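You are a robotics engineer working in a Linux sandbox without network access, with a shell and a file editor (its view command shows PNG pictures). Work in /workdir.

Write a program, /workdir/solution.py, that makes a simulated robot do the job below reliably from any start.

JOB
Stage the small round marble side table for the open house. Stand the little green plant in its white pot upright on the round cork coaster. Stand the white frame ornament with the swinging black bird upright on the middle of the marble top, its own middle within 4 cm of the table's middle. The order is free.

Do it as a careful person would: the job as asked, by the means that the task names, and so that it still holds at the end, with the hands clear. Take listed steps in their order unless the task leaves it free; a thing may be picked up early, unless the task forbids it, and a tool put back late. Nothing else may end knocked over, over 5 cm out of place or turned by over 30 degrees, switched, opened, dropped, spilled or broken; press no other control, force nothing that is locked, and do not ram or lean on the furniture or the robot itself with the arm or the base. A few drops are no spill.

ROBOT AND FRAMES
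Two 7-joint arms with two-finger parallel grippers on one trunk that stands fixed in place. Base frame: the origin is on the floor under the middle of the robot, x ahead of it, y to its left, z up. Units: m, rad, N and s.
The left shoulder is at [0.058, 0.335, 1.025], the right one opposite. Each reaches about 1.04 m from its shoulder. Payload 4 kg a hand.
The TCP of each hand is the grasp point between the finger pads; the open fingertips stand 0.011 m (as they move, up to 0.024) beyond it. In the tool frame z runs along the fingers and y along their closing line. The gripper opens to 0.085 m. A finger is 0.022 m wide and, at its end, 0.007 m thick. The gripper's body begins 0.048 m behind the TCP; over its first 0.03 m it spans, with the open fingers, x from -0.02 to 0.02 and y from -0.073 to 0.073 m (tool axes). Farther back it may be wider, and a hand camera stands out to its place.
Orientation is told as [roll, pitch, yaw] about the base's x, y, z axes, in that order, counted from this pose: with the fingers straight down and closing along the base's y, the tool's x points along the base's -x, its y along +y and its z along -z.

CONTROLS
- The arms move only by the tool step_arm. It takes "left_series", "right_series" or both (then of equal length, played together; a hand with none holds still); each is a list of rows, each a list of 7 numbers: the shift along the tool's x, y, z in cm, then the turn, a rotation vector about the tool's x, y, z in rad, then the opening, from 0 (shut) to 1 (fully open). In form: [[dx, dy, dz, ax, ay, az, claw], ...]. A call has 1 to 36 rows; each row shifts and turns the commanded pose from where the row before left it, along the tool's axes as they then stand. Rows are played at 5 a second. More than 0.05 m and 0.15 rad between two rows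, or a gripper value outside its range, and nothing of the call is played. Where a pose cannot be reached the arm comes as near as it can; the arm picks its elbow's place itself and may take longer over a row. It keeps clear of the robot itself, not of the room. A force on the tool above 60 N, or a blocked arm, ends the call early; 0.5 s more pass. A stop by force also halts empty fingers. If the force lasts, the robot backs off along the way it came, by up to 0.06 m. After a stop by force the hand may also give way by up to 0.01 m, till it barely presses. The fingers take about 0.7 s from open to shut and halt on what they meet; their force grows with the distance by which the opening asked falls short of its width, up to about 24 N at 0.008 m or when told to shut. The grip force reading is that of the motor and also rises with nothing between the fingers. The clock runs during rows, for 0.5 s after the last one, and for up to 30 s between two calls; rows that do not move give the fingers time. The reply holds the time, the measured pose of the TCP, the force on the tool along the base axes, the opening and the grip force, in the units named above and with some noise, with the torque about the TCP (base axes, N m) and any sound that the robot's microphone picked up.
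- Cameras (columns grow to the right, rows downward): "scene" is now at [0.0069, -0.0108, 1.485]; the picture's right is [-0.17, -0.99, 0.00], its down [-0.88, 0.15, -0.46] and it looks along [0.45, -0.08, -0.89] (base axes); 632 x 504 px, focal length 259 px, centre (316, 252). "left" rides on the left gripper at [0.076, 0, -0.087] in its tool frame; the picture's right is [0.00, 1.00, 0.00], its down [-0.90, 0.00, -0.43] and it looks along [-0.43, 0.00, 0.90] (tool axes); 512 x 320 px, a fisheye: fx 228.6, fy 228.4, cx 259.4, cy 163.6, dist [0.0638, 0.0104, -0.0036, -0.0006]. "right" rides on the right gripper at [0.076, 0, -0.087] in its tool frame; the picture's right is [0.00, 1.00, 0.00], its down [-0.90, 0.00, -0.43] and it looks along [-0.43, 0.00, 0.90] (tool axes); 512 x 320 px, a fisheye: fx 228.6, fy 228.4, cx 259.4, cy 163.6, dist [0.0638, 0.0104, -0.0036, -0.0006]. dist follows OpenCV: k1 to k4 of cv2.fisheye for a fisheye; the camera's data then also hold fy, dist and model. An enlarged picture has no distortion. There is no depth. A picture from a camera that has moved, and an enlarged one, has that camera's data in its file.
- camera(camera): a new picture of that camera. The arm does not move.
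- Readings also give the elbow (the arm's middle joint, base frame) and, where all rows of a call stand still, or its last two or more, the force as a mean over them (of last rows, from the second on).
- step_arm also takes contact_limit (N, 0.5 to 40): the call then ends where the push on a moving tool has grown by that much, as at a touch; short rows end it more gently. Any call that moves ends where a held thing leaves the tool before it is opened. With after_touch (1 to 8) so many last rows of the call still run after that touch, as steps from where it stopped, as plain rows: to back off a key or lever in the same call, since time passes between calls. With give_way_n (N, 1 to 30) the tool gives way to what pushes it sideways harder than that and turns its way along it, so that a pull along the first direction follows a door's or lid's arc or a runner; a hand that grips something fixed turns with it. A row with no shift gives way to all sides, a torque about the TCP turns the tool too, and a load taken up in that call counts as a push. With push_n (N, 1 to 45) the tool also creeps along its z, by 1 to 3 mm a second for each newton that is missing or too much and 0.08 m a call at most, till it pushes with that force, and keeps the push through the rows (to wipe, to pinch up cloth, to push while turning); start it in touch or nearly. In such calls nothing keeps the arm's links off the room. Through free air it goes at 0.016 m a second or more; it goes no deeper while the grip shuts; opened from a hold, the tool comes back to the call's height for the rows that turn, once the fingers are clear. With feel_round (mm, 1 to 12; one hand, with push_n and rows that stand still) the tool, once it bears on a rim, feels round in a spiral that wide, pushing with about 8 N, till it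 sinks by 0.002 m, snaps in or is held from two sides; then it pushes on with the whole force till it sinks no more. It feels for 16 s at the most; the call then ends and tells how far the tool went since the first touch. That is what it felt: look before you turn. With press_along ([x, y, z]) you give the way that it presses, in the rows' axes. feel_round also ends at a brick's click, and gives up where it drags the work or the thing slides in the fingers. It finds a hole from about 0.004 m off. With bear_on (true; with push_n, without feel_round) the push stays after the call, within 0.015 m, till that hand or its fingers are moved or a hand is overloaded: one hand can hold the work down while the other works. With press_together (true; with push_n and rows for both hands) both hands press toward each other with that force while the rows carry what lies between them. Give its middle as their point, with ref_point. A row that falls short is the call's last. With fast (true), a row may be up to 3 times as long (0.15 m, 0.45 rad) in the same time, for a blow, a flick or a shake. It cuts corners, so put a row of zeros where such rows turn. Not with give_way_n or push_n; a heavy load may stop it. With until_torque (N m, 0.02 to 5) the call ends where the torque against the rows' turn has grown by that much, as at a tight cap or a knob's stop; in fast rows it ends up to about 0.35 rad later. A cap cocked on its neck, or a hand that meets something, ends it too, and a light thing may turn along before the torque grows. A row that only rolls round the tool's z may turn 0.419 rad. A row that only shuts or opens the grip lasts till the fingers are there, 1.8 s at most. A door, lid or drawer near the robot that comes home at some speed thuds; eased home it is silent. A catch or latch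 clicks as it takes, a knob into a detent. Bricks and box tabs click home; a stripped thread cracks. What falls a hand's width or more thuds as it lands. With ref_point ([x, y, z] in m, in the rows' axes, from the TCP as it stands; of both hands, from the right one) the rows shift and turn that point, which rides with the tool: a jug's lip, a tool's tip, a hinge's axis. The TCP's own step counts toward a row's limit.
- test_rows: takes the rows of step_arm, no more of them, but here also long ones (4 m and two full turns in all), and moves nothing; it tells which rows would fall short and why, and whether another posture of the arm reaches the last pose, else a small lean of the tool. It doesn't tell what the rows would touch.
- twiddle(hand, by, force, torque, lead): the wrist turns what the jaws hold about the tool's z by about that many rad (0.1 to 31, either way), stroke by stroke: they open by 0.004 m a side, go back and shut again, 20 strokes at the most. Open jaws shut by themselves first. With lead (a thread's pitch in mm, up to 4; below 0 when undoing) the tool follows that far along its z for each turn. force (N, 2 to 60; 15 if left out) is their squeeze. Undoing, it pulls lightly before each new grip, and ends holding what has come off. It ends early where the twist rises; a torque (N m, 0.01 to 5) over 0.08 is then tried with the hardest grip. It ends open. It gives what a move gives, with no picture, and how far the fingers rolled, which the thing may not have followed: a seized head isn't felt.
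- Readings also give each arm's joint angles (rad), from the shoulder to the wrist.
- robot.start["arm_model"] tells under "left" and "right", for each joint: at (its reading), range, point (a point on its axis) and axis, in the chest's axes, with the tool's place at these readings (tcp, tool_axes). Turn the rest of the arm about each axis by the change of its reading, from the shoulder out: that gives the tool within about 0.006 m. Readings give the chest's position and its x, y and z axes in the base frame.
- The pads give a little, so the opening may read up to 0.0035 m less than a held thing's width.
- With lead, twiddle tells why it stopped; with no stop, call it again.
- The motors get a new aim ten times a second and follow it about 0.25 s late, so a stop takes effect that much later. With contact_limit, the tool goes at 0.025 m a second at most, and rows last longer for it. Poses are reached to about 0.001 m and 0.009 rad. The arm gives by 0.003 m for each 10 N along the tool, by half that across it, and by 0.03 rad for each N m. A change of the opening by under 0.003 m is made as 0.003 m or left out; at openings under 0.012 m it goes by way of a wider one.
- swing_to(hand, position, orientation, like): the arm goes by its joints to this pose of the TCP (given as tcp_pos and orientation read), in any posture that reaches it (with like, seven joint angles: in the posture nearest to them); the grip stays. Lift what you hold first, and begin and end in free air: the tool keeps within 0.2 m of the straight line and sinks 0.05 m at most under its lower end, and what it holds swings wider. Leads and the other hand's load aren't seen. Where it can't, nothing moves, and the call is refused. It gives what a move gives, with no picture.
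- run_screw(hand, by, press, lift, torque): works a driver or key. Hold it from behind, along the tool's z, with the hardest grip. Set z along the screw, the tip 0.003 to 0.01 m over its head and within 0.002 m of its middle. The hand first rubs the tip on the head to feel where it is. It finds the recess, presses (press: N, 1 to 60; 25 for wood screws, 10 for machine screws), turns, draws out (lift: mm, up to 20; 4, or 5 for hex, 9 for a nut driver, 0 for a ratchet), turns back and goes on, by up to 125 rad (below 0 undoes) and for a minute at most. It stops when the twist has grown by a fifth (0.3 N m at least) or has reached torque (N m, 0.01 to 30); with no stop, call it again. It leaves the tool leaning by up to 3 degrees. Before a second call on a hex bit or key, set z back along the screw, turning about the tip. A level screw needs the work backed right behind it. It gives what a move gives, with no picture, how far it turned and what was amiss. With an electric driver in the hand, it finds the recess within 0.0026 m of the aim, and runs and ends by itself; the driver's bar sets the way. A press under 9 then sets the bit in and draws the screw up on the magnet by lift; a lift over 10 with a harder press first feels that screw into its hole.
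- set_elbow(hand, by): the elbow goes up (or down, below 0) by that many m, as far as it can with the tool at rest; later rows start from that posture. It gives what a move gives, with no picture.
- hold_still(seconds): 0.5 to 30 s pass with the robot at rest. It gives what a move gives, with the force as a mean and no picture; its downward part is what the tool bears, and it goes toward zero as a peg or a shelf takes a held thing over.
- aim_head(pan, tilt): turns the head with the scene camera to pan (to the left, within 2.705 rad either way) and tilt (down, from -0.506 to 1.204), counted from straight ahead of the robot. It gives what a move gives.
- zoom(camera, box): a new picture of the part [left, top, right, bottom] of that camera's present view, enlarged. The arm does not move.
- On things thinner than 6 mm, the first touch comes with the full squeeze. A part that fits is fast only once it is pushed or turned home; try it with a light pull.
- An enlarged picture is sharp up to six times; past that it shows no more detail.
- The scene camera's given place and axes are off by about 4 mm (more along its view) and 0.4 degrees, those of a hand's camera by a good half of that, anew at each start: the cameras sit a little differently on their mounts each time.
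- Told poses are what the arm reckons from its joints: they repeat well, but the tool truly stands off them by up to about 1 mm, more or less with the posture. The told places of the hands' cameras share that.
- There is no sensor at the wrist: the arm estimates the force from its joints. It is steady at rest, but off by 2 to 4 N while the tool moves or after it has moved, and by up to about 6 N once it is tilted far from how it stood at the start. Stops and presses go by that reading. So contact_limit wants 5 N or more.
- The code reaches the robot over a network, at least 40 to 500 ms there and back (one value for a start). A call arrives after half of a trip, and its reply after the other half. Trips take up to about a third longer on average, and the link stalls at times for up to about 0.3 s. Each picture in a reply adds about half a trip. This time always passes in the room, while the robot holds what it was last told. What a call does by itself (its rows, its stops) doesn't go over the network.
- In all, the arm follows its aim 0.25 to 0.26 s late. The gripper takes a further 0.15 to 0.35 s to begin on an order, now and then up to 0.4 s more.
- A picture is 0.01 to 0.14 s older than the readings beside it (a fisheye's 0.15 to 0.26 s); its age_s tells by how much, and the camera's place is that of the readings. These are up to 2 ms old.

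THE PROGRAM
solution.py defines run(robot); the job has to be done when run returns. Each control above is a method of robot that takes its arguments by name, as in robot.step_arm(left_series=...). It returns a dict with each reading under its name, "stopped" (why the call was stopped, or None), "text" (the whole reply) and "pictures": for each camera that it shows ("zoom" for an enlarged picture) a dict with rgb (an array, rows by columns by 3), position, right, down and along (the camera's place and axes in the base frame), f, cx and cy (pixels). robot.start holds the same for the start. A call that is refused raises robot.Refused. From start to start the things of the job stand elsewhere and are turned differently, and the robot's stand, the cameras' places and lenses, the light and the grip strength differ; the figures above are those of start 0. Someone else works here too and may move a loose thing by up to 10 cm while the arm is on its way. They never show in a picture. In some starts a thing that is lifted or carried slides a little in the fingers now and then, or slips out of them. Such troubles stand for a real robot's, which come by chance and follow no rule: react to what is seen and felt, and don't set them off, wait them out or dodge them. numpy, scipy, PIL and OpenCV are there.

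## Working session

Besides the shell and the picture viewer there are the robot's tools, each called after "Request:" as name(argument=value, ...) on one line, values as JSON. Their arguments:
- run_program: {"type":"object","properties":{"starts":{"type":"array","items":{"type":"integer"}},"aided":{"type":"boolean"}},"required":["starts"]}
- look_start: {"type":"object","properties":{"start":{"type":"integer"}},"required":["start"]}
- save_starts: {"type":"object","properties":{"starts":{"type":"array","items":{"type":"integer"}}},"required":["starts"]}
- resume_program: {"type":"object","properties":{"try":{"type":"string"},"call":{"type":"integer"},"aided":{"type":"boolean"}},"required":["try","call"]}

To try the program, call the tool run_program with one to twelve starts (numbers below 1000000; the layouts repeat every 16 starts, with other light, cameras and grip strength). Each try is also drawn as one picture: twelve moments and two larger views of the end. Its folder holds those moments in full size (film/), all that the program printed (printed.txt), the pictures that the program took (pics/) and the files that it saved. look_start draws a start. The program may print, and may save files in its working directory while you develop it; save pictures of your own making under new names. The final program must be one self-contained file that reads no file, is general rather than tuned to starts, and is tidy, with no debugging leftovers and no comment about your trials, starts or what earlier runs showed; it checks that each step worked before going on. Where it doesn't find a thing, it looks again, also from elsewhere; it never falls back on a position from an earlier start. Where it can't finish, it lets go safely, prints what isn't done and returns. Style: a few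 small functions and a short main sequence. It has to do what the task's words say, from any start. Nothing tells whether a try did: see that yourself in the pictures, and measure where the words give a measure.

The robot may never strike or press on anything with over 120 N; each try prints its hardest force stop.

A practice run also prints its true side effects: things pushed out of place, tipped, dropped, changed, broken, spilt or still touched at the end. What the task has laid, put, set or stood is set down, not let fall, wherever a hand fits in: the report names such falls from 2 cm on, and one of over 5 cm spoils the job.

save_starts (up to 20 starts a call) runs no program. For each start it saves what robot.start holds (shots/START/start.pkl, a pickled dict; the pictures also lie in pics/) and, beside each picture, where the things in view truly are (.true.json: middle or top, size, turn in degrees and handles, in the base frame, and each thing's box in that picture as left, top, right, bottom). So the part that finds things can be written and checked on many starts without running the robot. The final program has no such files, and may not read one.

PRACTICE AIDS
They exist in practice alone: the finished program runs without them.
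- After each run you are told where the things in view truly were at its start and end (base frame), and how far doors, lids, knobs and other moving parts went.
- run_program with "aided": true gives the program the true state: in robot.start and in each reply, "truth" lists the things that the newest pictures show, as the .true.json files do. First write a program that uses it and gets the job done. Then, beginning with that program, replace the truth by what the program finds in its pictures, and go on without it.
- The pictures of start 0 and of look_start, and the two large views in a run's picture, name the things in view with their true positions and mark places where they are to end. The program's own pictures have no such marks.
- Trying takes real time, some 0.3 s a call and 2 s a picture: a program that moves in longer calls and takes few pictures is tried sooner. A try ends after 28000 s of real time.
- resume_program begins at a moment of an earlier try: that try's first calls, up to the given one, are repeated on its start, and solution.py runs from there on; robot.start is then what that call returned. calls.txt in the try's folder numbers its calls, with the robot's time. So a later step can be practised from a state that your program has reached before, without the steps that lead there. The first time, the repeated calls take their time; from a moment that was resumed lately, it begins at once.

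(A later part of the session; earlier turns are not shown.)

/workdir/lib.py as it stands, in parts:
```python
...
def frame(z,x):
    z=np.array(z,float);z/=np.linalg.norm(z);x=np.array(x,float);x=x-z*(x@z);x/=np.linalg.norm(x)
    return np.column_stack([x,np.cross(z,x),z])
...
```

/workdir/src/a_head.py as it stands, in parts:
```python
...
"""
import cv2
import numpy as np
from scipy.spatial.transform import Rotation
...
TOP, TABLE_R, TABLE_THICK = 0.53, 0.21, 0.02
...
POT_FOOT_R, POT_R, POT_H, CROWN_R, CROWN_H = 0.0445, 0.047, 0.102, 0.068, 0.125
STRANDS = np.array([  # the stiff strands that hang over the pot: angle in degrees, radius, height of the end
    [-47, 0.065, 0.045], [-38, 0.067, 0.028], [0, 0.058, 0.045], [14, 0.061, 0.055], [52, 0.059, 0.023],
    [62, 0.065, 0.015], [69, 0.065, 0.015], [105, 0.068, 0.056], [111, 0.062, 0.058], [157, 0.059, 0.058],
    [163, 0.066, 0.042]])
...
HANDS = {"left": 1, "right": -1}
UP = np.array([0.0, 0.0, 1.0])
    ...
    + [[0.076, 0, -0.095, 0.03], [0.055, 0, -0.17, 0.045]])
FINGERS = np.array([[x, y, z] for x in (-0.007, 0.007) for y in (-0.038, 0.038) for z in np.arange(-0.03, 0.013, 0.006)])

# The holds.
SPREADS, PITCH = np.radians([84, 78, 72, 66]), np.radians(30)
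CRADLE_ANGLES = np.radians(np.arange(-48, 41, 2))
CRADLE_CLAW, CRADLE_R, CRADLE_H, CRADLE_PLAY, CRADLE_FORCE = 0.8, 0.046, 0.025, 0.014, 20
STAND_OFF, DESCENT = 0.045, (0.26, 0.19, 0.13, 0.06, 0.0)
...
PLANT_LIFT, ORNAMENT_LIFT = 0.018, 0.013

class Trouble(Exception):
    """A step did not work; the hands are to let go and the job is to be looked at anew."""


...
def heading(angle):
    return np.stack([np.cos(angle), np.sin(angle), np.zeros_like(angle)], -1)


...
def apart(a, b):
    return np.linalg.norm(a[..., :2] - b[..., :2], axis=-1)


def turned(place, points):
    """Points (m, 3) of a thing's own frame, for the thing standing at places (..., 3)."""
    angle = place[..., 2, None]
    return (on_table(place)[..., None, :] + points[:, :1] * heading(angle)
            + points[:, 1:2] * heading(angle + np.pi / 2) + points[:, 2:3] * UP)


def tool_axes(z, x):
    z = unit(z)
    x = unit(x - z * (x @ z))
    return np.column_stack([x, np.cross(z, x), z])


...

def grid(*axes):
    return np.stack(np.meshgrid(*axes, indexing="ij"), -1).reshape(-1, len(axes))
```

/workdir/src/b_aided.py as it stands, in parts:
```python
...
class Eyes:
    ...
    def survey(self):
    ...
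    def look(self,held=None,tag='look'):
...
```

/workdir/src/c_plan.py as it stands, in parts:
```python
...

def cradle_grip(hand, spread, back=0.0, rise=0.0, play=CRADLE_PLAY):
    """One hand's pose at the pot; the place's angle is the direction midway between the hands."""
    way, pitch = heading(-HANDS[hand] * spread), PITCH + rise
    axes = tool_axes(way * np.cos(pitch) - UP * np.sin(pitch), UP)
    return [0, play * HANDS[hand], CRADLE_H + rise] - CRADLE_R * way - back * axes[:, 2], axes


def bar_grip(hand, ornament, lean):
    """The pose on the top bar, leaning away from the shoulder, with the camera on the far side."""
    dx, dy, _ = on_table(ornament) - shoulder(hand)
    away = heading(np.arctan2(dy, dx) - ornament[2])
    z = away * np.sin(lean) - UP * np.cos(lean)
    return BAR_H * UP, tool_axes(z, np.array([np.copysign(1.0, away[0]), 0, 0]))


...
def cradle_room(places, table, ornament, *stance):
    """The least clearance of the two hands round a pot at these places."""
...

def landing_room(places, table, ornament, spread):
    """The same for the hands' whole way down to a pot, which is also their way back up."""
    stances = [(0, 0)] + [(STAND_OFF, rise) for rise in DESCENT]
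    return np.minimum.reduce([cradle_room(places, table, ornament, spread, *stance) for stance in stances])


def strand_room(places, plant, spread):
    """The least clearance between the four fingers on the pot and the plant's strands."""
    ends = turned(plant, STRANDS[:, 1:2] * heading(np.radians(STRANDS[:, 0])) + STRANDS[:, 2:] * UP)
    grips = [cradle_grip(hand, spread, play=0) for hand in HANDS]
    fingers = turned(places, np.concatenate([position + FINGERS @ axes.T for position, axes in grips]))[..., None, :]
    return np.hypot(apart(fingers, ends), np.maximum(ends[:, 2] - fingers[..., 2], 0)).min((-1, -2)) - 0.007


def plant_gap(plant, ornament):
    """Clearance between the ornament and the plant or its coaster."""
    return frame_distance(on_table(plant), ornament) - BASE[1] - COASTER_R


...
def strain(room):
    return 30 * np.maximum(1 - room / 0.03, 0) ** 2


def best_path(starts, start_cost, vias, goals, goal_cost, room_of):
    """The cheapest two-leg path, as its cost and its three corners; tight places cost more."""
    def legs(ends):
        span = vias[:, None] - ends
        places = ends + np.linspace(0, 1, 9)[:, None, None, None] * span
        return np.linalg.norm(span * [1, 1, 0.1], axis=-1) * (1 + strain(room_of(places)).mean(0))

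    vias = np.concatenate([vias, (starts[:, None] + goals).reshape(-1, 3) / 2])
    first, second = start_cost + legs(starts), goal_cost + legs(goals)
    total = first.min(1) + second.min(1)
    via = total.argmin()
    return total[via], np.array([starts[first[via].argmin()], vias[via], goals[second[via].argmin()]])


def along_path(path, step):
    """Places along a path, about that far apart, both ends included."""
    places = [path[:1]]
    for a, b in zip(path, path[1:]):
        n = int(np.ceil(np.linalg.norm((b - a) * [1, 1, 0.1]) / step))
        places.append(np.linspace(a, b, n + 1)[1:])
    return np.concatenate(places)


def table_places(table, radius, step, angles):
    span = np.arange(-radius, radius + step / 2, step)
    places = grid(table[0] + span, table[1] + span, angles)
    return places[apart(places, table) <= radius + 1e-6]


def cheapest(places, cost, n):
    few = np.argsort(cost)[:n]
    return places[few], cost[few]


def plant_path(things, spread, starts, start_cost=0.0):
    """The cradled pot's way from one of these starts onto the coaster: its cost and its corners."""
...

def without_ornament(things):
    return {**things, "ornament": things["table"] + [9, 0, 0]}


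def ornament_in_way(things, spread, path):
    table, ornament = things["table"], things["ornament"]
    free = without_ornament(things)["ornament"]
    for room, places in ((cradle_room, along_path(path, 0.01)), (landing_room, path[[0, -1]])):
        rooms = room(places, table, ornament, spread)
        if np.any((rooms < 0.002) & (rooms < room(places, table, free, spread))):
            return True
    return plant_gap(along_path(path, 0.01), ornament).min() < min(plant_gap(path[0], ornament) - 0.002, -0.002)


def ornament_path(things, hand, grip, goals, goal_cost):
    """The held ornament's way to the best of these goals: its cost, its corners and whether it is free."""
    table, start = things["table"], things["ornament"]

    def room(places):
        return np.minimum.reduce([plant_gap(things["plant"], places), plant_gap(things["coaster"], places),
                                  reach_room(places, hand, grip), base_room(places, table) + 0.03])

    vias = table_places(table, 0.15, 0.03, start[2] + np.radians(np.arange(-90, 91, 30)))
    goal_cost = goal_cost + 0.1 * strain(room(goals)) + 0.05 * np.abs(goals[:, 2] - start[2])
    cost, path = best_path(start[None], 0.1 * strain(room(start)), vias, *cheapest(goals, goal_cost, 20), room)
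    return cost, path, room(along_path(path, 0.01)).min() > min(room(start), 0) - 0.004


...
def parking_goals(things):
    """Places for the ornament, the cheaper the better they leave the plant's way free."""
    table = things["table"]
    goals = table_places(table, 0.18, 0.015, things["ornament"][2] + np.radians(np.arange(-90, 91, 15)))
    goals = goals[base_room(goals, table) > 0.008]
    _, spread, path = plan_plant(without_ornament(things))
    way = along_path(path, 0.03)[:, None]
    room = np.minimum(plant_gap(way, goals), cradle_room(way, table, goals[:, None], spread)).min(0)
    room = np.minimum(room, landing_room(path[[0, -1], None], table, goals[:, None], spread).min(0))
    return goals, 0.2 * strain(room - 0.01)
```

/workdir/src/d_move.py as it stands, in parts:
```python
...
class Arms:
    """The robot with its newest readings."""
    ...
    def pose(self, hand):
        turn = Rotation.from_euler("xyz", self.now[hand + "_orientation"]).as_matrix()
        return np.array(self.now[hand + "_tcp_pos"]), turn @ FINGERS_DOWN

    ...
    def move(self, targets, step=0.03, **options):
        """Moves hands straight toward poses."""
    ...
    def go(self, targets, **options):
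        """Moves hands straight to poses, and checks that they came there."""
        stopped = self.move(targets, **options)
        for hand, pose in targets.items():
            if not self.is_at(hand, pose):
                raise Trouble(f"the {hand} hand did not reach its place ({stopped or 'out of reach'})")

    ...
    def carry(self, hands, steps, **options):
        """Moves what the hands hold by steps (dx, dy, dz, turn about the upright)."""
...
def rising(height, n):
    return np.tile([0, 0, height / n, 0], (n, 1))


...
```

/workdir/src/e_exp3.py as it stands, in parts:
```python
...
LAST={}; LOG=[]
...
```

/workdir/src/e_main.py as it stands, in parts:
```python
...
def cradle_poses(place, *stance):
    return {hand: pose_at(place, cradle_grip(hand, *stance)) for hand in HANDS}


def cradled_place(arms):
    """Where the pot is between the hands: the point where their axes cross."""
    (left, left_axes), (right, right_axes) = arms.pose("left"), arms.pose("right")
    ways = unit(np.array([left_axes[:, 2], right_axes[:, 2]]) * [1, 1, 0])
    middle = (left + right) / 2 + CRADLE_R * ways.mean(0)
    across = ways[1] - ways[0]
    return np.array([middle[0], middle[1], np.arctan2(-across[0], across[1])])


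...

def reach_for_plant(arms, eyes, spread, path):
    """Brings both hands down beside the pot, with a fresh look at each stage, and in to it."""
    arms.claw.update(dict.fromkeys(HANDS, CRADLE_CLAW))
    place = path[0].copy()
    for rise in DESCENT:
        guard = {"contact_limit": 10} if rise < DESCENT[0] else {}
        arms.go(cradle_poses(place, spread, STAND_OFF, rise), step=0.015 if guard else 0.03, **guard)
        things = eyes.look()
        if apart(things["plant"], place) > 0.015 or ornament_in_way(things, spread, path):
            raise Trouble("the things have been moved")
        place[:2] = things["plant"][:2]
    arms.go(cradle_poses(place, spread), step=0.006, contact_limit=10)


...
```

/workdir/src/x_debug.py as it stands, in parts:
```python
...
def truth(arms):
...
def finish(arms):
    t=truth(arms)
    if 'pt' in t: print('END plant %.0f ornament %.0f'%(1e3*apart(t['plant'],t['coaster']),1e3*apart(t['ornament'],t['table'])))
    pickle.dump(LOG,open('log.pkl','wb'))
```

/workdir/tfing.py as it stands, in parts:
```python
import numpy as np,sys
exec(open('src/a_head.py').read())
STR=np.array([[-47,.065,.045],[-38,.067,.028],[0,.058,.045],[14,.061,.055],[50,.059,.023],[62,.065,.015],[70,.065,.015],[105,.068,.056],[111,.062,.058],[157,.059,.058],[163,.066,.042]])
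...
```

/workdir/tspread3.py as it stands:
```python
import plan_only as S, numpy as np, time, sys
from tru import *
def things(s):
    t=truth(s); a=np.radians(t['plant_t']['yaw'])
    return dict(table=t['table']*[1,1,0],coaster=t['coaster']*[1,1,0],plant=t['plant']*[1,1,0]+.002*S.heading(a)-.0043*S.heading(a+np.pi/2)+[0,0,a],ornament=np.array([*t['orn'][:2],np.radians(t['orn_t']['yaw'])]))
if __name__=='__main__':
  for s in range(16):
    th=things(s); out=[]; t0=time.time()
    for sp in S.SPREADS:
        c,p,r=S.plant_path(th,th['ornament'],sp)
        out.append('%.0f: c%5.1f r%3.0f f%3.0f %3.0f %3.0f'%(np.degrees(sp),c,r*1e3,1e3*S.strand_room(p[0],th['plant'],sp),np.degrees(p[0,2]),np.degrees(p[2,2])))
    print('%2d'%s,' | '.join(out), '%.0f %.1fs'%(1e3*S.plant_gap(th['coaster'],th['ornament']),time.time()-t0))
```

```bash
cd /workdir/src; python3 - <<'E'
a=open('a_head.py').read()
a=a.replace('''FINGERS = np.array([[x, y, z] for x in (-0.007, 0.007) for y in (-0.038, 0.038) for z in np.arange(-0.03, 0.013, 0.006)])
''','')
a=a.replace("CRADLE_CLAW, CRADLE_R, CRADLE_H, CRADLE_PLAY, CRADLE_FORCE = 0.8, 0.046, 0.025, 0.014, 20","CLAWS, TIP_H, CRADLE_PLAY, CRADLE_FORCE = (0.8, 0.7, 0.6, 0.5), 0.017, 0.014, 20")
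a=a.replace("import cv2\n","from collections import namedtuple\n\nimport cv2\n")
a=a.replace('''

class Trouble''','''Cradle = namedtuple("Cradle", "spread left right")  # half the angle between the hands, and their claws


class Trouble''',1).replace("0.013\nCradle","0.013\n\nCradle")
open('a_head.py','w').write(a)
c=open('c_plan.py').read()
old=c[c.index('def cradle_grip'):c.index('def bar_grip')]
c=c.replace(old,'''def fingertip(claw):
    """Where the inner face of a fingertip ends when it bears on the pot, as y and z in the tool frame."""
    return 0.0425 * claw + 0.002, 0.024 - 0.013 * claw ** 2


def cradle_grip(hand, cradle, back=0.0, rise=0.0, play=CRADLE_PLAY):
    """One hand's pose at the pot; the place's angle is the direction midway between the hands."""
    way, pitch = heading(-HANDS[hand] * cradle.spread), PITCH + rise
    axes = tool_axes(way * np.cos(pitch) - UP * np.sin(pitch), UP)
    half, length = fingertip(getattr(cradle, hand))
    depth = np.sqrt(POT_FOOT_R ** 2 - half ** 2) + 0.0055
    return [0, play * HANDS[hand], TIP_H + rise] - depth * way - (length + back) * axes[:, 2], axes


''')
old=c[c.index('def strand_room'):c.index('def plant_gap')]
c=c.replace(old,'''def strand_room(places, plant, cradle):
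    """The least clearance between the four fingers on the pot and the plant's strands."""
    ends = turned(plant, STRANDS[:, 1:2] * heading(np.radians(STRANDS[:, 0])) + STRANDS[:, 2:] * UP)
    points = []
    for hand in HANDS:
        position, axes = cradle_grip(hand, cradle, play=0)
        half, length = fingertip(getattr(cradle, hand))
        finger = grid([-0.007, 0.007], [0.004 + half, -0.004 - half], length - np.arange(0.004, 0.045, 0.005))
        points.append(position + finger @ axes.T)
    points = turned(places, np.concatenate(points))[..., None, :]
    return np.hypot(apart(points, ends), np.maximum(ends[:, 2] - points[..., 2], 0)).min((-1, -2)) - 0.008


''')
c=c.replace("ornament, spread)","ornament, cradle)").replace("ornament, spread, *stance","ornament, cradle, *stance")
old=c[c.index('def best_path'):c.index('def along_path')]
c=c.replace(old,'''def best_path(start, vias, goals, goal_cost, room_of):
    """The cheapest two-leg path to a goal, as its cost and its three corners; tight places cost more."""
    def legs(ends):
        span = vias[:, None] - ends
        places = ends + np.linspace(0, 1, 9)[:, None, None, None] * span
        return np.linalg.norm(span * [1, 1, 0.1], axis=-1) * (1 + strain(room_of(places)).mean(0))

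    few = np.argsort(goal_cost)[:12]
    vias = np.concatenate([vias, (start + goals[few]) / 2])
    cost = legs(start[None]) + legs(goals[few]) + goal_cost[few]
    via, goal = np.unravel_index(cost.argmin(), cost.shape)
    return cost.min(), np.array([start, vias[via], goals[few[goal]]])


''')
old=c[c.index('def cheapest'):c.index('def without_ornament')]
c=c.replace(old,'''def plant_path(things, cradle, start):
    """The cradled pot's way onto the coaster: its cost and its corners."""
    table, coaster, ornament = things["table"], things["coaster"], things["ornament"]
    slack = min(plant_gap(start, ornament) - 0.02, plant_gap(coaster, ornament) - 0.02, 0)

    def room(places):
        return np.minimum(cradle_room(places, table, ornament, cradle), plant_gap(places, ornament) - slack)

    goals = grid(coaster[:1], coaster[1:2], start[2] + np.radians(np.arange(-48, 49, 3)))
    goal_cost = 0.1 * strain(landing_room(goals, table, ornament, cradle)) + 0.3 * np.abs(goals[:, 2] - start[2])
    return best_path(start, table_places(table, 0.15, 0.03, CRADLE_ANGLES[8:-8:6]), goals, goal_cost, room)


def plan_plant(things):
    """The cost, the cradle and the path of the best way to move the plant."""
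    plant, plans = things["plant"], []
    starts = grid(plant[:1], plant[1:2], CRADLE_ANGLES)
    for spread in SPREADS:
        cradles = [Cradle(spread, *claws) for claws in grid(CLAWS, CLAWS)]
        costs = np.array([0.1 * strain(landing_room(starts, things["table"], things["ornament"], cradle))
                          + 0.3 * strain(3 * strand_room(starts, plant, cradle))
                          + 2 * abs(spread - SPREADS[1]) - cradle.left - cradle.right for cradle in cradles])
        cradle, start = np.unravel_index(costs.argmin(), costs.shape)
        cost, path = plant_path(things, cradles[cradle], starts[start])
        plans.append((costs.min() + cost, cradles[cradle], path))
    return min(plans, key=lambda plan: plan[0])


''')
c=c.replace("def ornament_in_way(things, spread, path)","def ornament_in_way(things, cradle, path)").replace("free, spread)","free, cradle)")
c=c.replace("best_path(start[None], 0.1 * strain(room(start)), vias, *cheapest(goals, goal_cost, 20), room)","best_path(start, vias, goals, goal_cost + 0.1 * strain(room(start)), room)")
c=c.replace("_, spread, path = plan_plant","_, cradle, path = plan_plant").replace("goals[:, None], spread)","goals[:, None], cradle)")
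open('c_plan.py','w').write(c)
E
cd ..; cat src/a_head.py src/c_plan.py > plan_only.py; cat > tplan4.py <<'E'
from tspread3 import *
for s in range(16):
    th=things(s); t0=time.time(); c,sp,p=S.plan_plant(th); way=S.ornament_in_way(th,sp,p)
    r=min(S.cradle_room(S.along_path(p,.01),th['table'],th['ornament'],sp).min(),S.landing_room(p[[0,-1]],th['table'],th['ornament'],sp).min())
    print('%2d c%.1f sp%.0f %.1f %.1f mids %s r%.0f f%.0f way %s %.1fs'%(s,c,np.degrees(sp[0]),sp[1],sp[2],np.degrees(p[:,2]).round(),r*1e3,1e3*S.strand_room(p[0],th['plant'],sp),way,time.time()-t0))
for s in (3,15):
    th=things(s); o=[]
    for y in range(-180,180,15):
        th['plant'][2]=np.radians(y); c,sp,p=S.plan_plant(th); o.append('%.0f/%.0f'%(1e3*S.strand_room(p[0],th['plant'],sp),1e3*S.landing_room(p[0],th['table'],th['ornament'],sp)))
    print(s,' '.join(o))
E
python3 tplan4.py
```

```text
 0 c-0.6 sp72 0.8 0.8 mids [ 6.  4. 12.] r18 f10 way False 1.3s
 1 c-1.4 sp78 0.8 0.8 mids [0. 0. 0.] r57 f10 way False 1.3s
 2 c-1.4 sp78 0.8 0.8 mids [-4. -2. -1.] r38 f10 way False 1.3s
 3 c2.2 sp66 0.8 0.8 mids [-12.  -8. -12.] r12 f5 way False 1.3s
 4 c-0.0 sp66 0.7 0.8 mids [-14.  -8. -14.] r17 f8 way False 1.3s
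 5 c-0.7 sp72 0.8 0.6 mids [-6. -8. -6.] r27 f8 way False 1.3s
 6 c1.2 sp66 0.5 0.8 mids [ 20.   4. -22.] r19 f7 way False 1.3s
 7 c-0.9 sp72 0.5 0.8 mids [-10. -10. -10.] r30 f11 way False 1.4s
 8 c0.3 sp72 0.8 0.8 mids [  4.  -8. -11.] r14 f8 way False 1.3s
 9 c-1.2 sp78 0.8 0.7 mids [ -2.  -8. -11.] r29 f10 way False 1.3s
10 c-1.2 sp78 0.8 0.8 mids [0. 4. 0.] r22 f10 way False 1.3s
11 c-0.6 sp78 0.5 0.8 mids [-24. -20. -15.] r22 f8 way False 1.3s
12 c1.5 sp72 0.8 0.8 mids [  6.  -8. -15.] r4 f10 way False 1.2s
13 c-1.1 sp78 0.7 0.8 mids [-8. -8. -8.] r22 f10 way False 1.3s
14 c2.8 sp78 0.8 0.7 mids [ -4. -20. -10.] r-3 f10 way False 1.4s
15 c-0.4 sp66 0.8 0.5 mids [-32. -17.  -2.] r37 f9 way False 1.5s
3 7/31 10/33 5/12 5/12 9/62 7/22 8/54 9/32 11/33 8/12 8/60 10/33 10/34 7/21 7/33 10/36 8/54 7/15 4/3 9/28 4/45 8/28 6/14 7/52
15 10/42 10/17 9/60 9/58 9/25 8/23 8/26 9/34 11/26 10/28 11/34 10/29 9/23 10/45 10/29 8/55 8/23 9/41 9/36 8/53 10/38 8/22 7/66 10/31
```

```bash
cd /workdir/src; python3 - <<'E'
e=open('e_main.py').read()
old=e[e.index('def cradled_place'):e.index('def reach_for_plant')]
e=e.replace(old,'''def cradled_place(arms, cradle):
    """Where the pot is between the hands."""
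    places = []
    for hand in HANDS:
        (position, axes), grip = arms.pose(hand), cradle_grip(hand, cradle, play=0)
        places.append(gripped_place((position, axes), grip))
    return np.mean(places, axis=0)


def carry_cradle(arms, cradle, steps, **options):
    position, axes = arms.pose("right")
    pot = (cradled_place(arms, cradle) - position) * [1, 1, 0]
    return arms.carry(HANDS, steps, ref_point=(pot @ axes).tolist(), **options)


''')
open('e_main.py','w').write(e)
a=open('a_head.py').read()
a=a.replace('''def grid(''','''def gripped_place(pose, grip):
    """The place of a thing that the tool, at this pose, has in that grip."""
    turn = pose[1] @ grip[1].T
    return np.array([*(pose[0] - turn @ grip[0])[:2], np.arctan2(turn[1, 0], turn[0, 0])])


def grid(''')
open('a_head.py','w').write(a)
E
cat > e_t.py <<'E'

def run(robot):
    arms=Arms(robot); eyes=Eyes(arms); t=eyes.survey(); home=t['plant'].copy(); first=True
    def st(tag,cr):
        r=arms.now; t=truth(arms); p=t['pt']; pl=cradled_place(arms,cr); q=(t['plant']-pl)[:2]*1e3
        gap=apart(arms.pose('left')[0],arms.pose('right')[0])-apart(*[cradle_grip(h,cr,play=0)[0] for h in HANDS])
        return f" {tag}[g{gap*1e3:.0f} d{q[0]:.0f},{q[1]:.0f} z{(p['centre'][2]-.605)*1e3:.0f} t{p['tilt']} F{r['left_grasp_force']:.0f},{r['right_grasp_force']:.0f}{' STOP' if r['stopped'] else ''}]"
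    k=int(robot.start['left_tcp_pos'][0]*1e4)
    combos=[(s,l,r) for l,r in ((.5,.5),(.5,.8),(.65,.65),(.8,.8),(.7,.5),(.7,.7)) for s in (66,80)]
    for s,l,r in combos[k%12:]+combos[:k%12]:
        cr=Cradle(np.radians(s),l,r); t=truth(arms)
        if t['pt']['tilt']>10: break
        starts=grid(t['plant'][:1],t['plant'][1:2],CRADLE_ANGLES)
        room=np.minimum(3*strand_room(starts,t['plant'],cr),landing_room(starts,t['table'],t['ornament'],cr))
        if room.max()<.012: print(s,l,r,'skip'); continue
        place=starts[room.argmax()]; arms.claw.update(left=l,right=r)
        try:
            for up in (DESCENT if first else (0.13,0)):
                if not first and up: arms.move({h:(arms.pose(h)[0]+.13*UP,arms.pose(h)[1]) for h in HANDS})
                arms.go(cradle_poses(place,cr,STAND_OFF,up),**(dict(contact_limit=10,step=.015) if first and up<.2 else {}))
                if first: eyes.look()
                place[:2]=truth(arms)['plant'][:2]
            first=False; eyes.look(tag='standoff'); y0=LAST['pt']['yaw']
            out=f"s{s} {l} {r} m{np.degrees(place[2]):.0f} f{1e3*strand_room(place,truth(arms)['plant'],cr):.0f}"
            arms.go(cradle_poses(place,cr),step=.008)
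            s=carry_cradle(arms,cr,rising(0,8),push_n=CRADLE_FORCE,press_together=True); out+=st('P',cr)+' dy%.0f'%(LAST['pt']['yaw']-y0)
            if not s: s=carry_cradle(arms,cr,rising(PLANT_LIFT,6)); out+=st('L',cr)
            d=np.clip(home-truth(arms)['plant'],-.02,.02)
            if not s: s=carry_cradle(arms,cr,[[-.005,0,0,.015]]*6+[[.005+d[0]/6,d[1]/6,0,-.015]]*6); out+=st('C',cr)
            drop=TOP+cradle_grip('right',cr)[0][2]-.002-arms.pose('right')[0][2]
            carry_cradle(arms,cr,rising(drop,6)); p0=truth(arms)['plant']; y0=LAST['pt']['yaw']; place=cradled_place(arms,cr)
            for i in range(3):
                arms.move(cradle_poses(place,cr),.003); out+=st('R',cr) if i<2 else ''
            arms.move(cradle_poses(place,cr,STAND_OFF),.008)
            print(out,'rel %.0f %.0f'%(1e3*apart(p0,truth(arms)['plant']),LAST['pt']['yaw']-y0))
        except Trouble as e: print('TROUBLE',e)
    finish(arms)
E
cat a_head.py c_plan.py d_move.py b_aided.py e_main.py x_debug.py e_t.py > ../solution.py
```

```text
(no output)
```

Request:
run_program(starts=[18,23,27], aided=true)

```text
start 18: the program ran to its end; ended at 325 s after 204 calls; force stops 0; side effects: none; picture: runs/024_start18/film.png
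truly, at the start (base frame, m): potted succulent middle [0.475, 0.116, 0.605], turned 36.0 degrees; coaster top [0.416, -0.049, 0.536], turned -76.0 degrees; swing ornament middle [0.618, -0.075, 0.659], turned -149.0 degrees; marble side table top [0.532, 0.045, 0.53], turned -45.0 degrees; bird swing middle [0.617, -0.074, 0.634], turned to -1.9 degrees (shut -70.0, open 70.0); coaster middle [0.416, -0.049, 0.533], turned -76.0 degrees
truly, at the end (base frame, m): potted succulent middle [0.472, 0.112, 0.605], turned 33.0 degrees; swing ornament middle [0.618, -0.075, 0.659], turned -149.0 degrees; marble side table top [0.532, 0.045, 0.53], turned -45.0 degrees; coaster middle [0.416, -0.049, 0.533], turned -76.0 degrees; marble side table middle [0.532, 0.045, 0.265], turned -45.0 degrees; bird swing middle [0.617, -0.074, 0.634], turned to -1.8 degrees (shut -70.0, open 70.0)
truly, parts that move: bird swing turns from -70 (shut) to 70 (open) degrees: -1.9 at the start, -1.9 to -1.8 on the way, -1.8 at the end
s66 0.7 0.7 m-4 f5 P[g-0 d0,-1 z0 t0 F19,19] dy1 L[g-0 d0,-1 z16 t0 F18,19] C[g0 d1,-1 z16 t0 F18,18] R[g4 d3,3 z0 t0 F3,1 STOP] R[g28 d-3,-3 z0 t0 F0,0] rel 4 0
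s80 0.7 0.7 m-4 f16 P[g1 d1,-0 z0 t0 F20,20] dy1 L[g1 d0,-1 z16 t0 F21,20] C[g1 d1,-1 z16 t0 F21,20] R[g3 d1,-4 z0 t0 F3,15 STOP] R[g6 d1,1 z0 t0 F0,1 STOP] rel 3 0
s66 0.5 0.5 m-4 f5 P[g2 d1,0 z0 t0 F15,16] dy-2 L[g2 d1,-0 z0 t0 F1,1 STOP] R[g27 d1,-1 z0 t0 F0,0] R[g28 d2,-1 z0 t0 F0,0] rel 0 -1
s80 0.5 0.5 m2 f9 P[g4 d1,-0 z0 t0 F11,14] dy1 L[g4 d1,-0 z15 t0 F11,11] C[g4 d1,-0 z14 t1 F11,10] R[g5 d4,0 z0 t0 F1,0] R[g26 d-2,-1 z0 t0 F0,0] rel 3 1
s66 0.5 0.8 m-14 f4 P[g0 d2,1 z0 t0 F18,10] dy-1 L[g1 d1,0 z16 t1 F17,10] C[g1 d2,0 z16 t0 F16,10] R[g7 d3,-0 z0 t0 F0,0 STOP] R[g29 d-1,-2 z0 t0 F0,0] rel 4 -3
s80 0.5 0.8 m0 f9 P[g1 d0,-0 z0 t0 F7,22] dy1 L[g6 d1,1 z12 t2 F1,15 STOP] R[g15 d3,0 z0 t0 F0,0 STOP] R[g28 d3,0 z0 t0 F0,0] rel 4 1
s66 0.65 0.65 m-6 f5 P[g-0 d1,-1 z0 t0 F19,20] dy0 L[g-0 d1,-1 z15 t1 F19,20] C[g3 d2,-0 z10 t1 F5,1 STOP] R[g15 d2,-1 z0 t0 F0,0 STOP] R[g28 d1,-0 z0 t0 F0,0] rel 0 0
s80 0.65 0.65 m-4 f16 P[g2 d1,-1 z0 t0 F13,5] dy-1 L[g3 d-0,-1 z3 t5 F9,1 STOP] R[g29 d2,-1 z0 t0 F0,0] R[g28 d2,-2 z0 t0 F0,0] rel 0 0
s66 0.8 0.8 m-28 f5 P[g1 d1,-1 z0 t0 F20,20] dy0 L[g1 d1,-1 z15 t1 F20,20] C[g1 d1,-1 z15 t1 F20,20] R[g3 d0,-4 z0 t0 F0,0 STOP] R[g28 d-0,-4 z0 t0 F0,0] rel 3 1
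s80 0.8 0.8 m-8 f12 P[g-0 d0,0 z0 t0 F22,22] dy1 L[g-0 d0,0 z16 t0 F22,22] C[g4 d1,-2 z13 t2 F17,9 STOP] R[g26 d-3,-18 z0 t0 F0,20] R[g28 d-2,-17 z0 t0 F0,15] rel 14 3
s66 0.7 0.5 m-6 f1 P[g1 d1,-0 z0 t0 F19,21] dy1 L[g1 d1,-1 z15 t0 F20,20] C[g-1 d2,1 z11 t0 F15,1 STOP] R[g17 d5,-0 z0 t0 F0,0 STOP] R[g28 d4,-0 z0 t0 F0,0] rel 2 5
s80 0.7 0.5 m-8 f16 P[g-4 d1,4 z1 t1 F24,2] dy-8 L[g-4 d1,3 z17 t2 F24,2] C[g-4 d1,3 z18 t2 F24,2] R[g9 d0,-0 z0 t0 F0,0 STOP] R[g29 d-3,-2 z0 t0 F0,0] rel 5 8
END plant 169 ornament 148

start 23: the program ran to its end; ended at 189 s after 131 calls; force stops 0; side effects: none; picture: runs/024_start23/film.png
truly, at the start (base frame, m): potted succulent middle [0.597, 0.111, 0.605], turned -16.0 degrees; coaster top [0.523, -0.072, 0.536], turned -17.0 degrees; swing ornament middle [0.728, -0.014, 0.659], turned -127.0 degrees; marble side table top [0.605, 0.043, 0.53], turned -45.0 degrees; bird swing middle [0.727, -0.014, 0.634], turned to -1.9 degrees (shut -70.0, open 70.0); coaster middle [0.523, -0.072, 0.533], turned -17.0 degrees; marble side table middle [0.605, 0.043, 0.265], turned -45.0 degrees
truly, at the end (base frame, m): potted succulent middle [0.595, 0.111, 0.605], turned 7.0 degrees; swing ornament middle [0.728, -0.014, 0.659], turned -127.0 degrees; marble side table top [0.605, 0.043, 0.53], turned -45.0 degrees; coaster middle [0.523, -0.072, 0.533], turned -17.0 degrees; marble side table middle [0.605, 0.043, 0.265], turned -45.0 degrees; bird swing middle [0.727, -0.014, 0.634], turned to -1.8 degrees (shut -70.0, open 70.0)
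truly, parts that move: bird swing turns from -70 (shut) to 70 (open) degrees: -1.9 at the start, -1.9 to -1.8 on the way, -1.8 at the end
66 0.8 0.8 skip
80 0.8 0.8 skip
s66 0.7 0.5 m16 f8 P[g2 d0,-1 z0 t0 F18,19] dy0 L[g2 d-0,-1 z17 t0 F18,18] C[g4 d1,0 z1 t1 F2,1 STOP] R[g27 d2,-1 z0 t0 F0,0] R[g28 d3,0 z0 t0 F0,0] rel 0 0
s80 0.7 0.5 m10 f5 P[g3 d0,-1 z0 t0 F19,20] dy-1 L[g3 d-0,-2 z16 t2 F19,19] C[g9 d2,-5 z10 t3 F2,1 STOP] R[g28 d2,-0 z0 t0 F0,0] R[g29 d2,-1 z0 t0 F0,0] rel 0 0
s66 0.7 0.7 m0 f5 P[g-2 d2,-4 z0 t0 F7,7] dy3 L[g2 d1,-2 z17 t0 F7,17] C[g3 d0,-1 z16 t1 F8,17] R[g8 d4,0 z0 t0 F0,0 STOP] R[g27 d-1,-0 z0 t0 F0,0] rel 3 -2
80 0.7 0.7 skip
s66 0.5 0.5 m-2 f12 P[g-2 d3,1 z0 t0 F5,5] dy-2 L[g3 d2,-1 z0 t0 F1,0 STOP] R[g27 d2,-0 z0 t0 F0,0] R[g28 d2,-1 z0 t0 F0,0] rel 0 0
80 0.5 0.5 skip
s66 0.5 0.8 m-2 f12 P[g1 d0,-1 z0 t0 F19,19] dy0 L[g2 d0,-0 z17 t1 F17,18] C[g4 d6,4 z11 t5 F0,2 STOP] R[g26 d4,-0 z0 t0 F0,0] R[g28 d4,-0 z0 t0 F0,0] rel 1 -2
80 0.5 0.8 skip
s66 0.65 0.65 m2 f7 P[g2 d1,-1 z0 t0 F18,19] dy0 L[g2 d1,-0 z16 t0 F18,20] C[g5 d-1,0 z2 t4 F1,1 STOP] R[g27 d2,0 z0 t0 F0,0] R[g28 d1,0 z0 t0 F0,0] rel 1 0
s80 0.65 0.65 m-26 f5 P[g3 d0,-1 z0 t0 F19,20] dy1 L[g3 d-1,-3 z16 t4 F19,20] C[g3 d-1,-4 z16 t4 F17,18] R[g0 d2,2 z0 t0 F0,0 STOP] R[g7 d1,-1 z0 t0 F2,1 STOP] rel 1 5
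END plant 194 ornament 136

start 27: the program ran to its end; ended at 150 s after 101 calls; force stops 0; side effects: none; picture: runs/024_start27/film.png
truly, at the start (base frame, m): potted succulent middle [0.562, 0.202, 0.605], turned 73.0 degrees; coaster top [0.479, 0.045, 0.536], turned -45.0 degrees; swing ornament middle [0.653, 0.02, 0.659], turned -138.0 degrees; marble side table top [0.613, 0.105, 0.53], turned -45.0 degrees; bird swing middle [0.652, 0.02, 0.634], turned to -1.9 degrees (shut -70.0, open 70.0); coaster middle [0.479, 0.045, 0.533], turned -45.0 degrees
truly, at the end (base frame, m): potted succulent middle [0.561, 0.203, 0.605], turned 75.0 degrees; coaster top [0.479, 0.045, 0.536], turned -45.0 degrees; swing ornament middle [0.653, 0.02, 0.659], turned -138.0 degrees; coaster middle [0.479, 0.045, 0.533], turned -45.0 degrees; marble side table middle [0.613, 0.105, 0.265], turned -45.0 degrees; bird swing middle [0.652, 0.02, 0.634], turned to -1.8 degrees (shut -70.0, open 70.0)
truly, parts that move: bird swing turns from -70 (shut) to 70 (open) degrees: -1.9 at the start, -1.9 to -1.8 on the way, -1.8 at the end
s80 0.5 0.5 m-22 f8 P[g4 d4,-1 z0 t0 F4,5] dy1 L[g3 d-5,-1 z12 t11 F5,4] C[g4 d-13,1 z8 t20 F3,5] R[g6 d3,-1 z0 t0 F1,0] R[g24 d-0,-3 z0 t0 F0,0] rel 0 -1
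s66 0.5 0.8 m-32 f5 P[g2 d1,-1 z0 t0 F18,18] dy0 L[g6 d5,-2 z0 t0 F0,1 STOP] R[g29 d5,-2 z0 t0 F0,0] R[g28 d4,-2 z0 t0 F0,0] rel 0 0
s80 0.5 0.8 m-20 f6 P[g1 d-0,-0 z0 t0 F20,20] dy1 L[g1 d-0,-3 z15 t2 F19,20] C[g10 d0,-2 z10 t5 F1,10 STOP] R[g26 d2,1 z0 t0 F0,0] R[g28 d1,-0 z0 t0 F0,0] rel 0 0
66 0.65 0.65 skip
80 0.65 0.65 skip
s66 0.8 0.8 m12 f6 P[g1 d0,0 z0 t0 F19,18] dy-1 L[g1 d1,-1 z16 t0 F18,18] C[g1 d1,1 z17 t0 F18,17] R[g9 d2,0 z0 t0 F0,0 STOP] R[g28 d-2,-0 z0 t0 F0,0] rel 2 1
80 0.8 0.8 skip
66 0.7 0.5 skip
80 0.7 0.5 skip
s66 0.7 0.7 m12 f4 P[g0 d1,0 z0 t0 F19,19] dy0 L[g0 d1,0 z16 t0 F19,19] C[g1 d1,-0 z16 t0 F18,17] R[g6 d3,1 z0 t0 F2,0 STOP] R[g25 d-0,2 z0 t0 F0,0] rel 2 -3
80 0.7 0.7 skip
66 0.5 0.5 skip
END plant 181 ornament 94
```

```bash
cd /workdir/src; python3 - <<'E'
a=open('a_head.py').read()
a=a.replace("CLAWS, TIP_H, CRADLE_PLAY, CRADLE_FORCE = (0.8, 0.7, 0.6, 0.5), 0.017, 0.014, 20","CARRY_CLAWS, TURN_CLAWS = (0.8, 0.75, 0.7), (0.8, 0.7, 0.6, 0.5)\nTIP_H, CRADLE_PLAY, CRADLE_FORCE = 0.017, 0.014, 20")
a=a.replace("from collections import namedtuple\n","from collections import namedtuple\nfrom contextlib import ExitStack\n")
open('a_head.py','w').write(a)
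c=open('c_plan.py').read()
old=c[c.index('def plan_plant'):c.index('def without_ornament')]
c=c.replace(old,'''def best_cradle(things, plant, spread, claws, turn=0.0):
    """The cost, cradle and place of the best hold on the plant from which the hands can also turn it so far."""
    starts = grid(plant[:1], plant[1:2], CRADLE_ANGLES)
    room = landing_room(np.array([starts, starts + [0, 0, turn]]), things["table"], things["ornament"],
                        Cradle(spread, 0.75, 0.75)).min(0)
    cradles = [Cradle(spread, *pair) for pair in grid(claws, claws)]
    costs = 0.1 * strain(room) + 2 * abs(spread - SPREADS[1]) + [
        0.3 * strain(3 * strand_room(starts, plant, cradle)) + 3.2 - 2 * (cradle.left + cradle.right)
        for cradle in cradles]
    cradle, start = np.unravel_index(costs.argmin(), costs.shape)
    return costs.min(), cradles[cradle], starts[start]


def cheapest(plans):
    return min(plans, key=lambda plan: plan[0])


def plan_carry(things):
    """The cradle and the path that best bring the plant onto the coaster."""
    plans = []
    for spread in SPREADS:
        cost, cradle, start = best_cradle(things, things["plant"], spread, CARRY_CLAWS)
        more, path = plant_path(things, cradle, start)
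        plans.append((cost + more, cradle, path))
    return cheapest(plans)[1:]


def plan_turn(things):
    """The cradle and the turn on the spot after which the strands best leave room for a firm hold."""
    plant, plans = things["plant"], []
    for turn in np.radians([-45, -30, -15, 15, 30, 45]):
        after = min(best_cradle(things, plant + [0, 0, turn], spread, CARRY_CLAWS[:1])[0] for spread in SPREADS)
        cost, cradle, start = cheapest(best_cradle(things, plant, spread, TURN_CLAWS, turn) for spread in SPREADS)
        plans.append((cost + 2 * after, cradle, np.array([start, start + [0, 0, turn]])))
    return cheapest(plans)[1:]


''')
c=c.replace("_, cradle, path = plan_plant(","cradle, path = plan_carry(")
open('c_plan.py','w').write(c)
E
cd ..; cat src/a_head.py src/c_plan.py > plan_only.py; cat > tplan4.py <<'E'
from tspread3 import *
def rep(th,sp,p):
    r=min(S.cradle_room(S.along_path(p,.01),th['table'],th['ornament'],sp).min(),S.landing_room(p[[0,-1]],th['table'],th['ornament'],sp).min())
    return 'sp%.0f %.2f %.2f mids %s r%.0f f%.0f way %s'%(np.degrees(sp[0]),sp[1],sp[2],np.degrees(p[:,2]).round(),r*1e3,1e3*S.strand_room(p[0],th['plant'],sp),S.ornament_in_way(th,sp,p))
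for s in range(16):
    th=things(s); t0=time.time(); sp,p=S.plan_carry(th); o=rep(th,sp,p)
    if S.strand_room(p[0],th['plant'],sp)<.006:
        sp,p=S.plan_turn(th); o+=' || TURN '+rep(th,sp,p); th['plant'][2]+=p[1,2]-p[0,2]; o+=' || '+rep(th,*S.plan_carry(th))
    print(s,o,'%.1fs'%(time.time()-t0))
E
python3 tplan4.py
```

```text
0 sp72 0.80 0.80 mids [ 6.  4. 12.] r18 f10 way False 1.1s
1 sp78 0.80 0.80 mids [0. 0. 0.] r57 f10 way False 1.0s
2 sp78 0.80 0.80 mids [-4. -2. -1.] r38 f10 way False 1.1s
3 sp66 0.80 0.80 mids [-12.  -8. -12.] r12 f5 way False || TURN sp66 0.80 0.80 mids [-12.   3.] r12 f5 way False || sp66 0.80 0.75 mids [-2. -2. -2.] r34 f7 way False 3.0s
4 sp66 0.80 0.80 mids [-14.  -8. -14.] r15 f8 way False 1.0s
5 sp72 0.80 0.70 mids [-6. -8. -6.] r27 f5 way False || TURN sp72 0.70 0.50 mids [-18.  12.] r-13 f4 way True || sp66 0.80 0.75 mids [-14. -14. -14.] r41 f7 way False 2.7s
6 sp72 0.70 0.75 mids [ 14. -32. -19.] r8 f9 way False 0.9s
7 sp72 0.70 0.80 mids [-6. -8. -9.] r29 f5 way False || TURN sp66 0.50 0.80 mids [ -6. -36.] r19 f9 way False || sp78 0.80 0.80 mids [  0.  -7. -15.] r29 f11 way False 2.8s
8 sp72 0.80 0.80 mids [  4.  -8. -11.] r14 f8 way False 1.0s
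9 sp78 0.80 0.70 mids [ -2.  -8. -11.] r29 f10 way False 1.0s
10 sp78 0.80 0.80 mids [0. 4. 0.] r22 f10 way False 1.0s
11 sp66 0.75 0.80 mids [10.  4.  1.] r20 f9 way False 1.0s
12 sp72 0.80 0.80 mids [  6.  -8. -15.] r4 f10 way False 1.0s
13 sp78 0.70 0.80 mids [-8. -8. -8.] r22 f10 way False 0.9s
14 sp78 0.80 0.75 mids [ -2. -20. -11.] r-1 f9 way False 0.9s
15 sp84 0.80 0.80 mids [ -8. -20. -11.] r-3 f5 way True || TURN sp66 0.80 0.50 mids [-26. -41.] r16 f5 way False || sp78 0.80 0.75 mids [-12. -20. -12.] r22 f9 way False 2.8s
```

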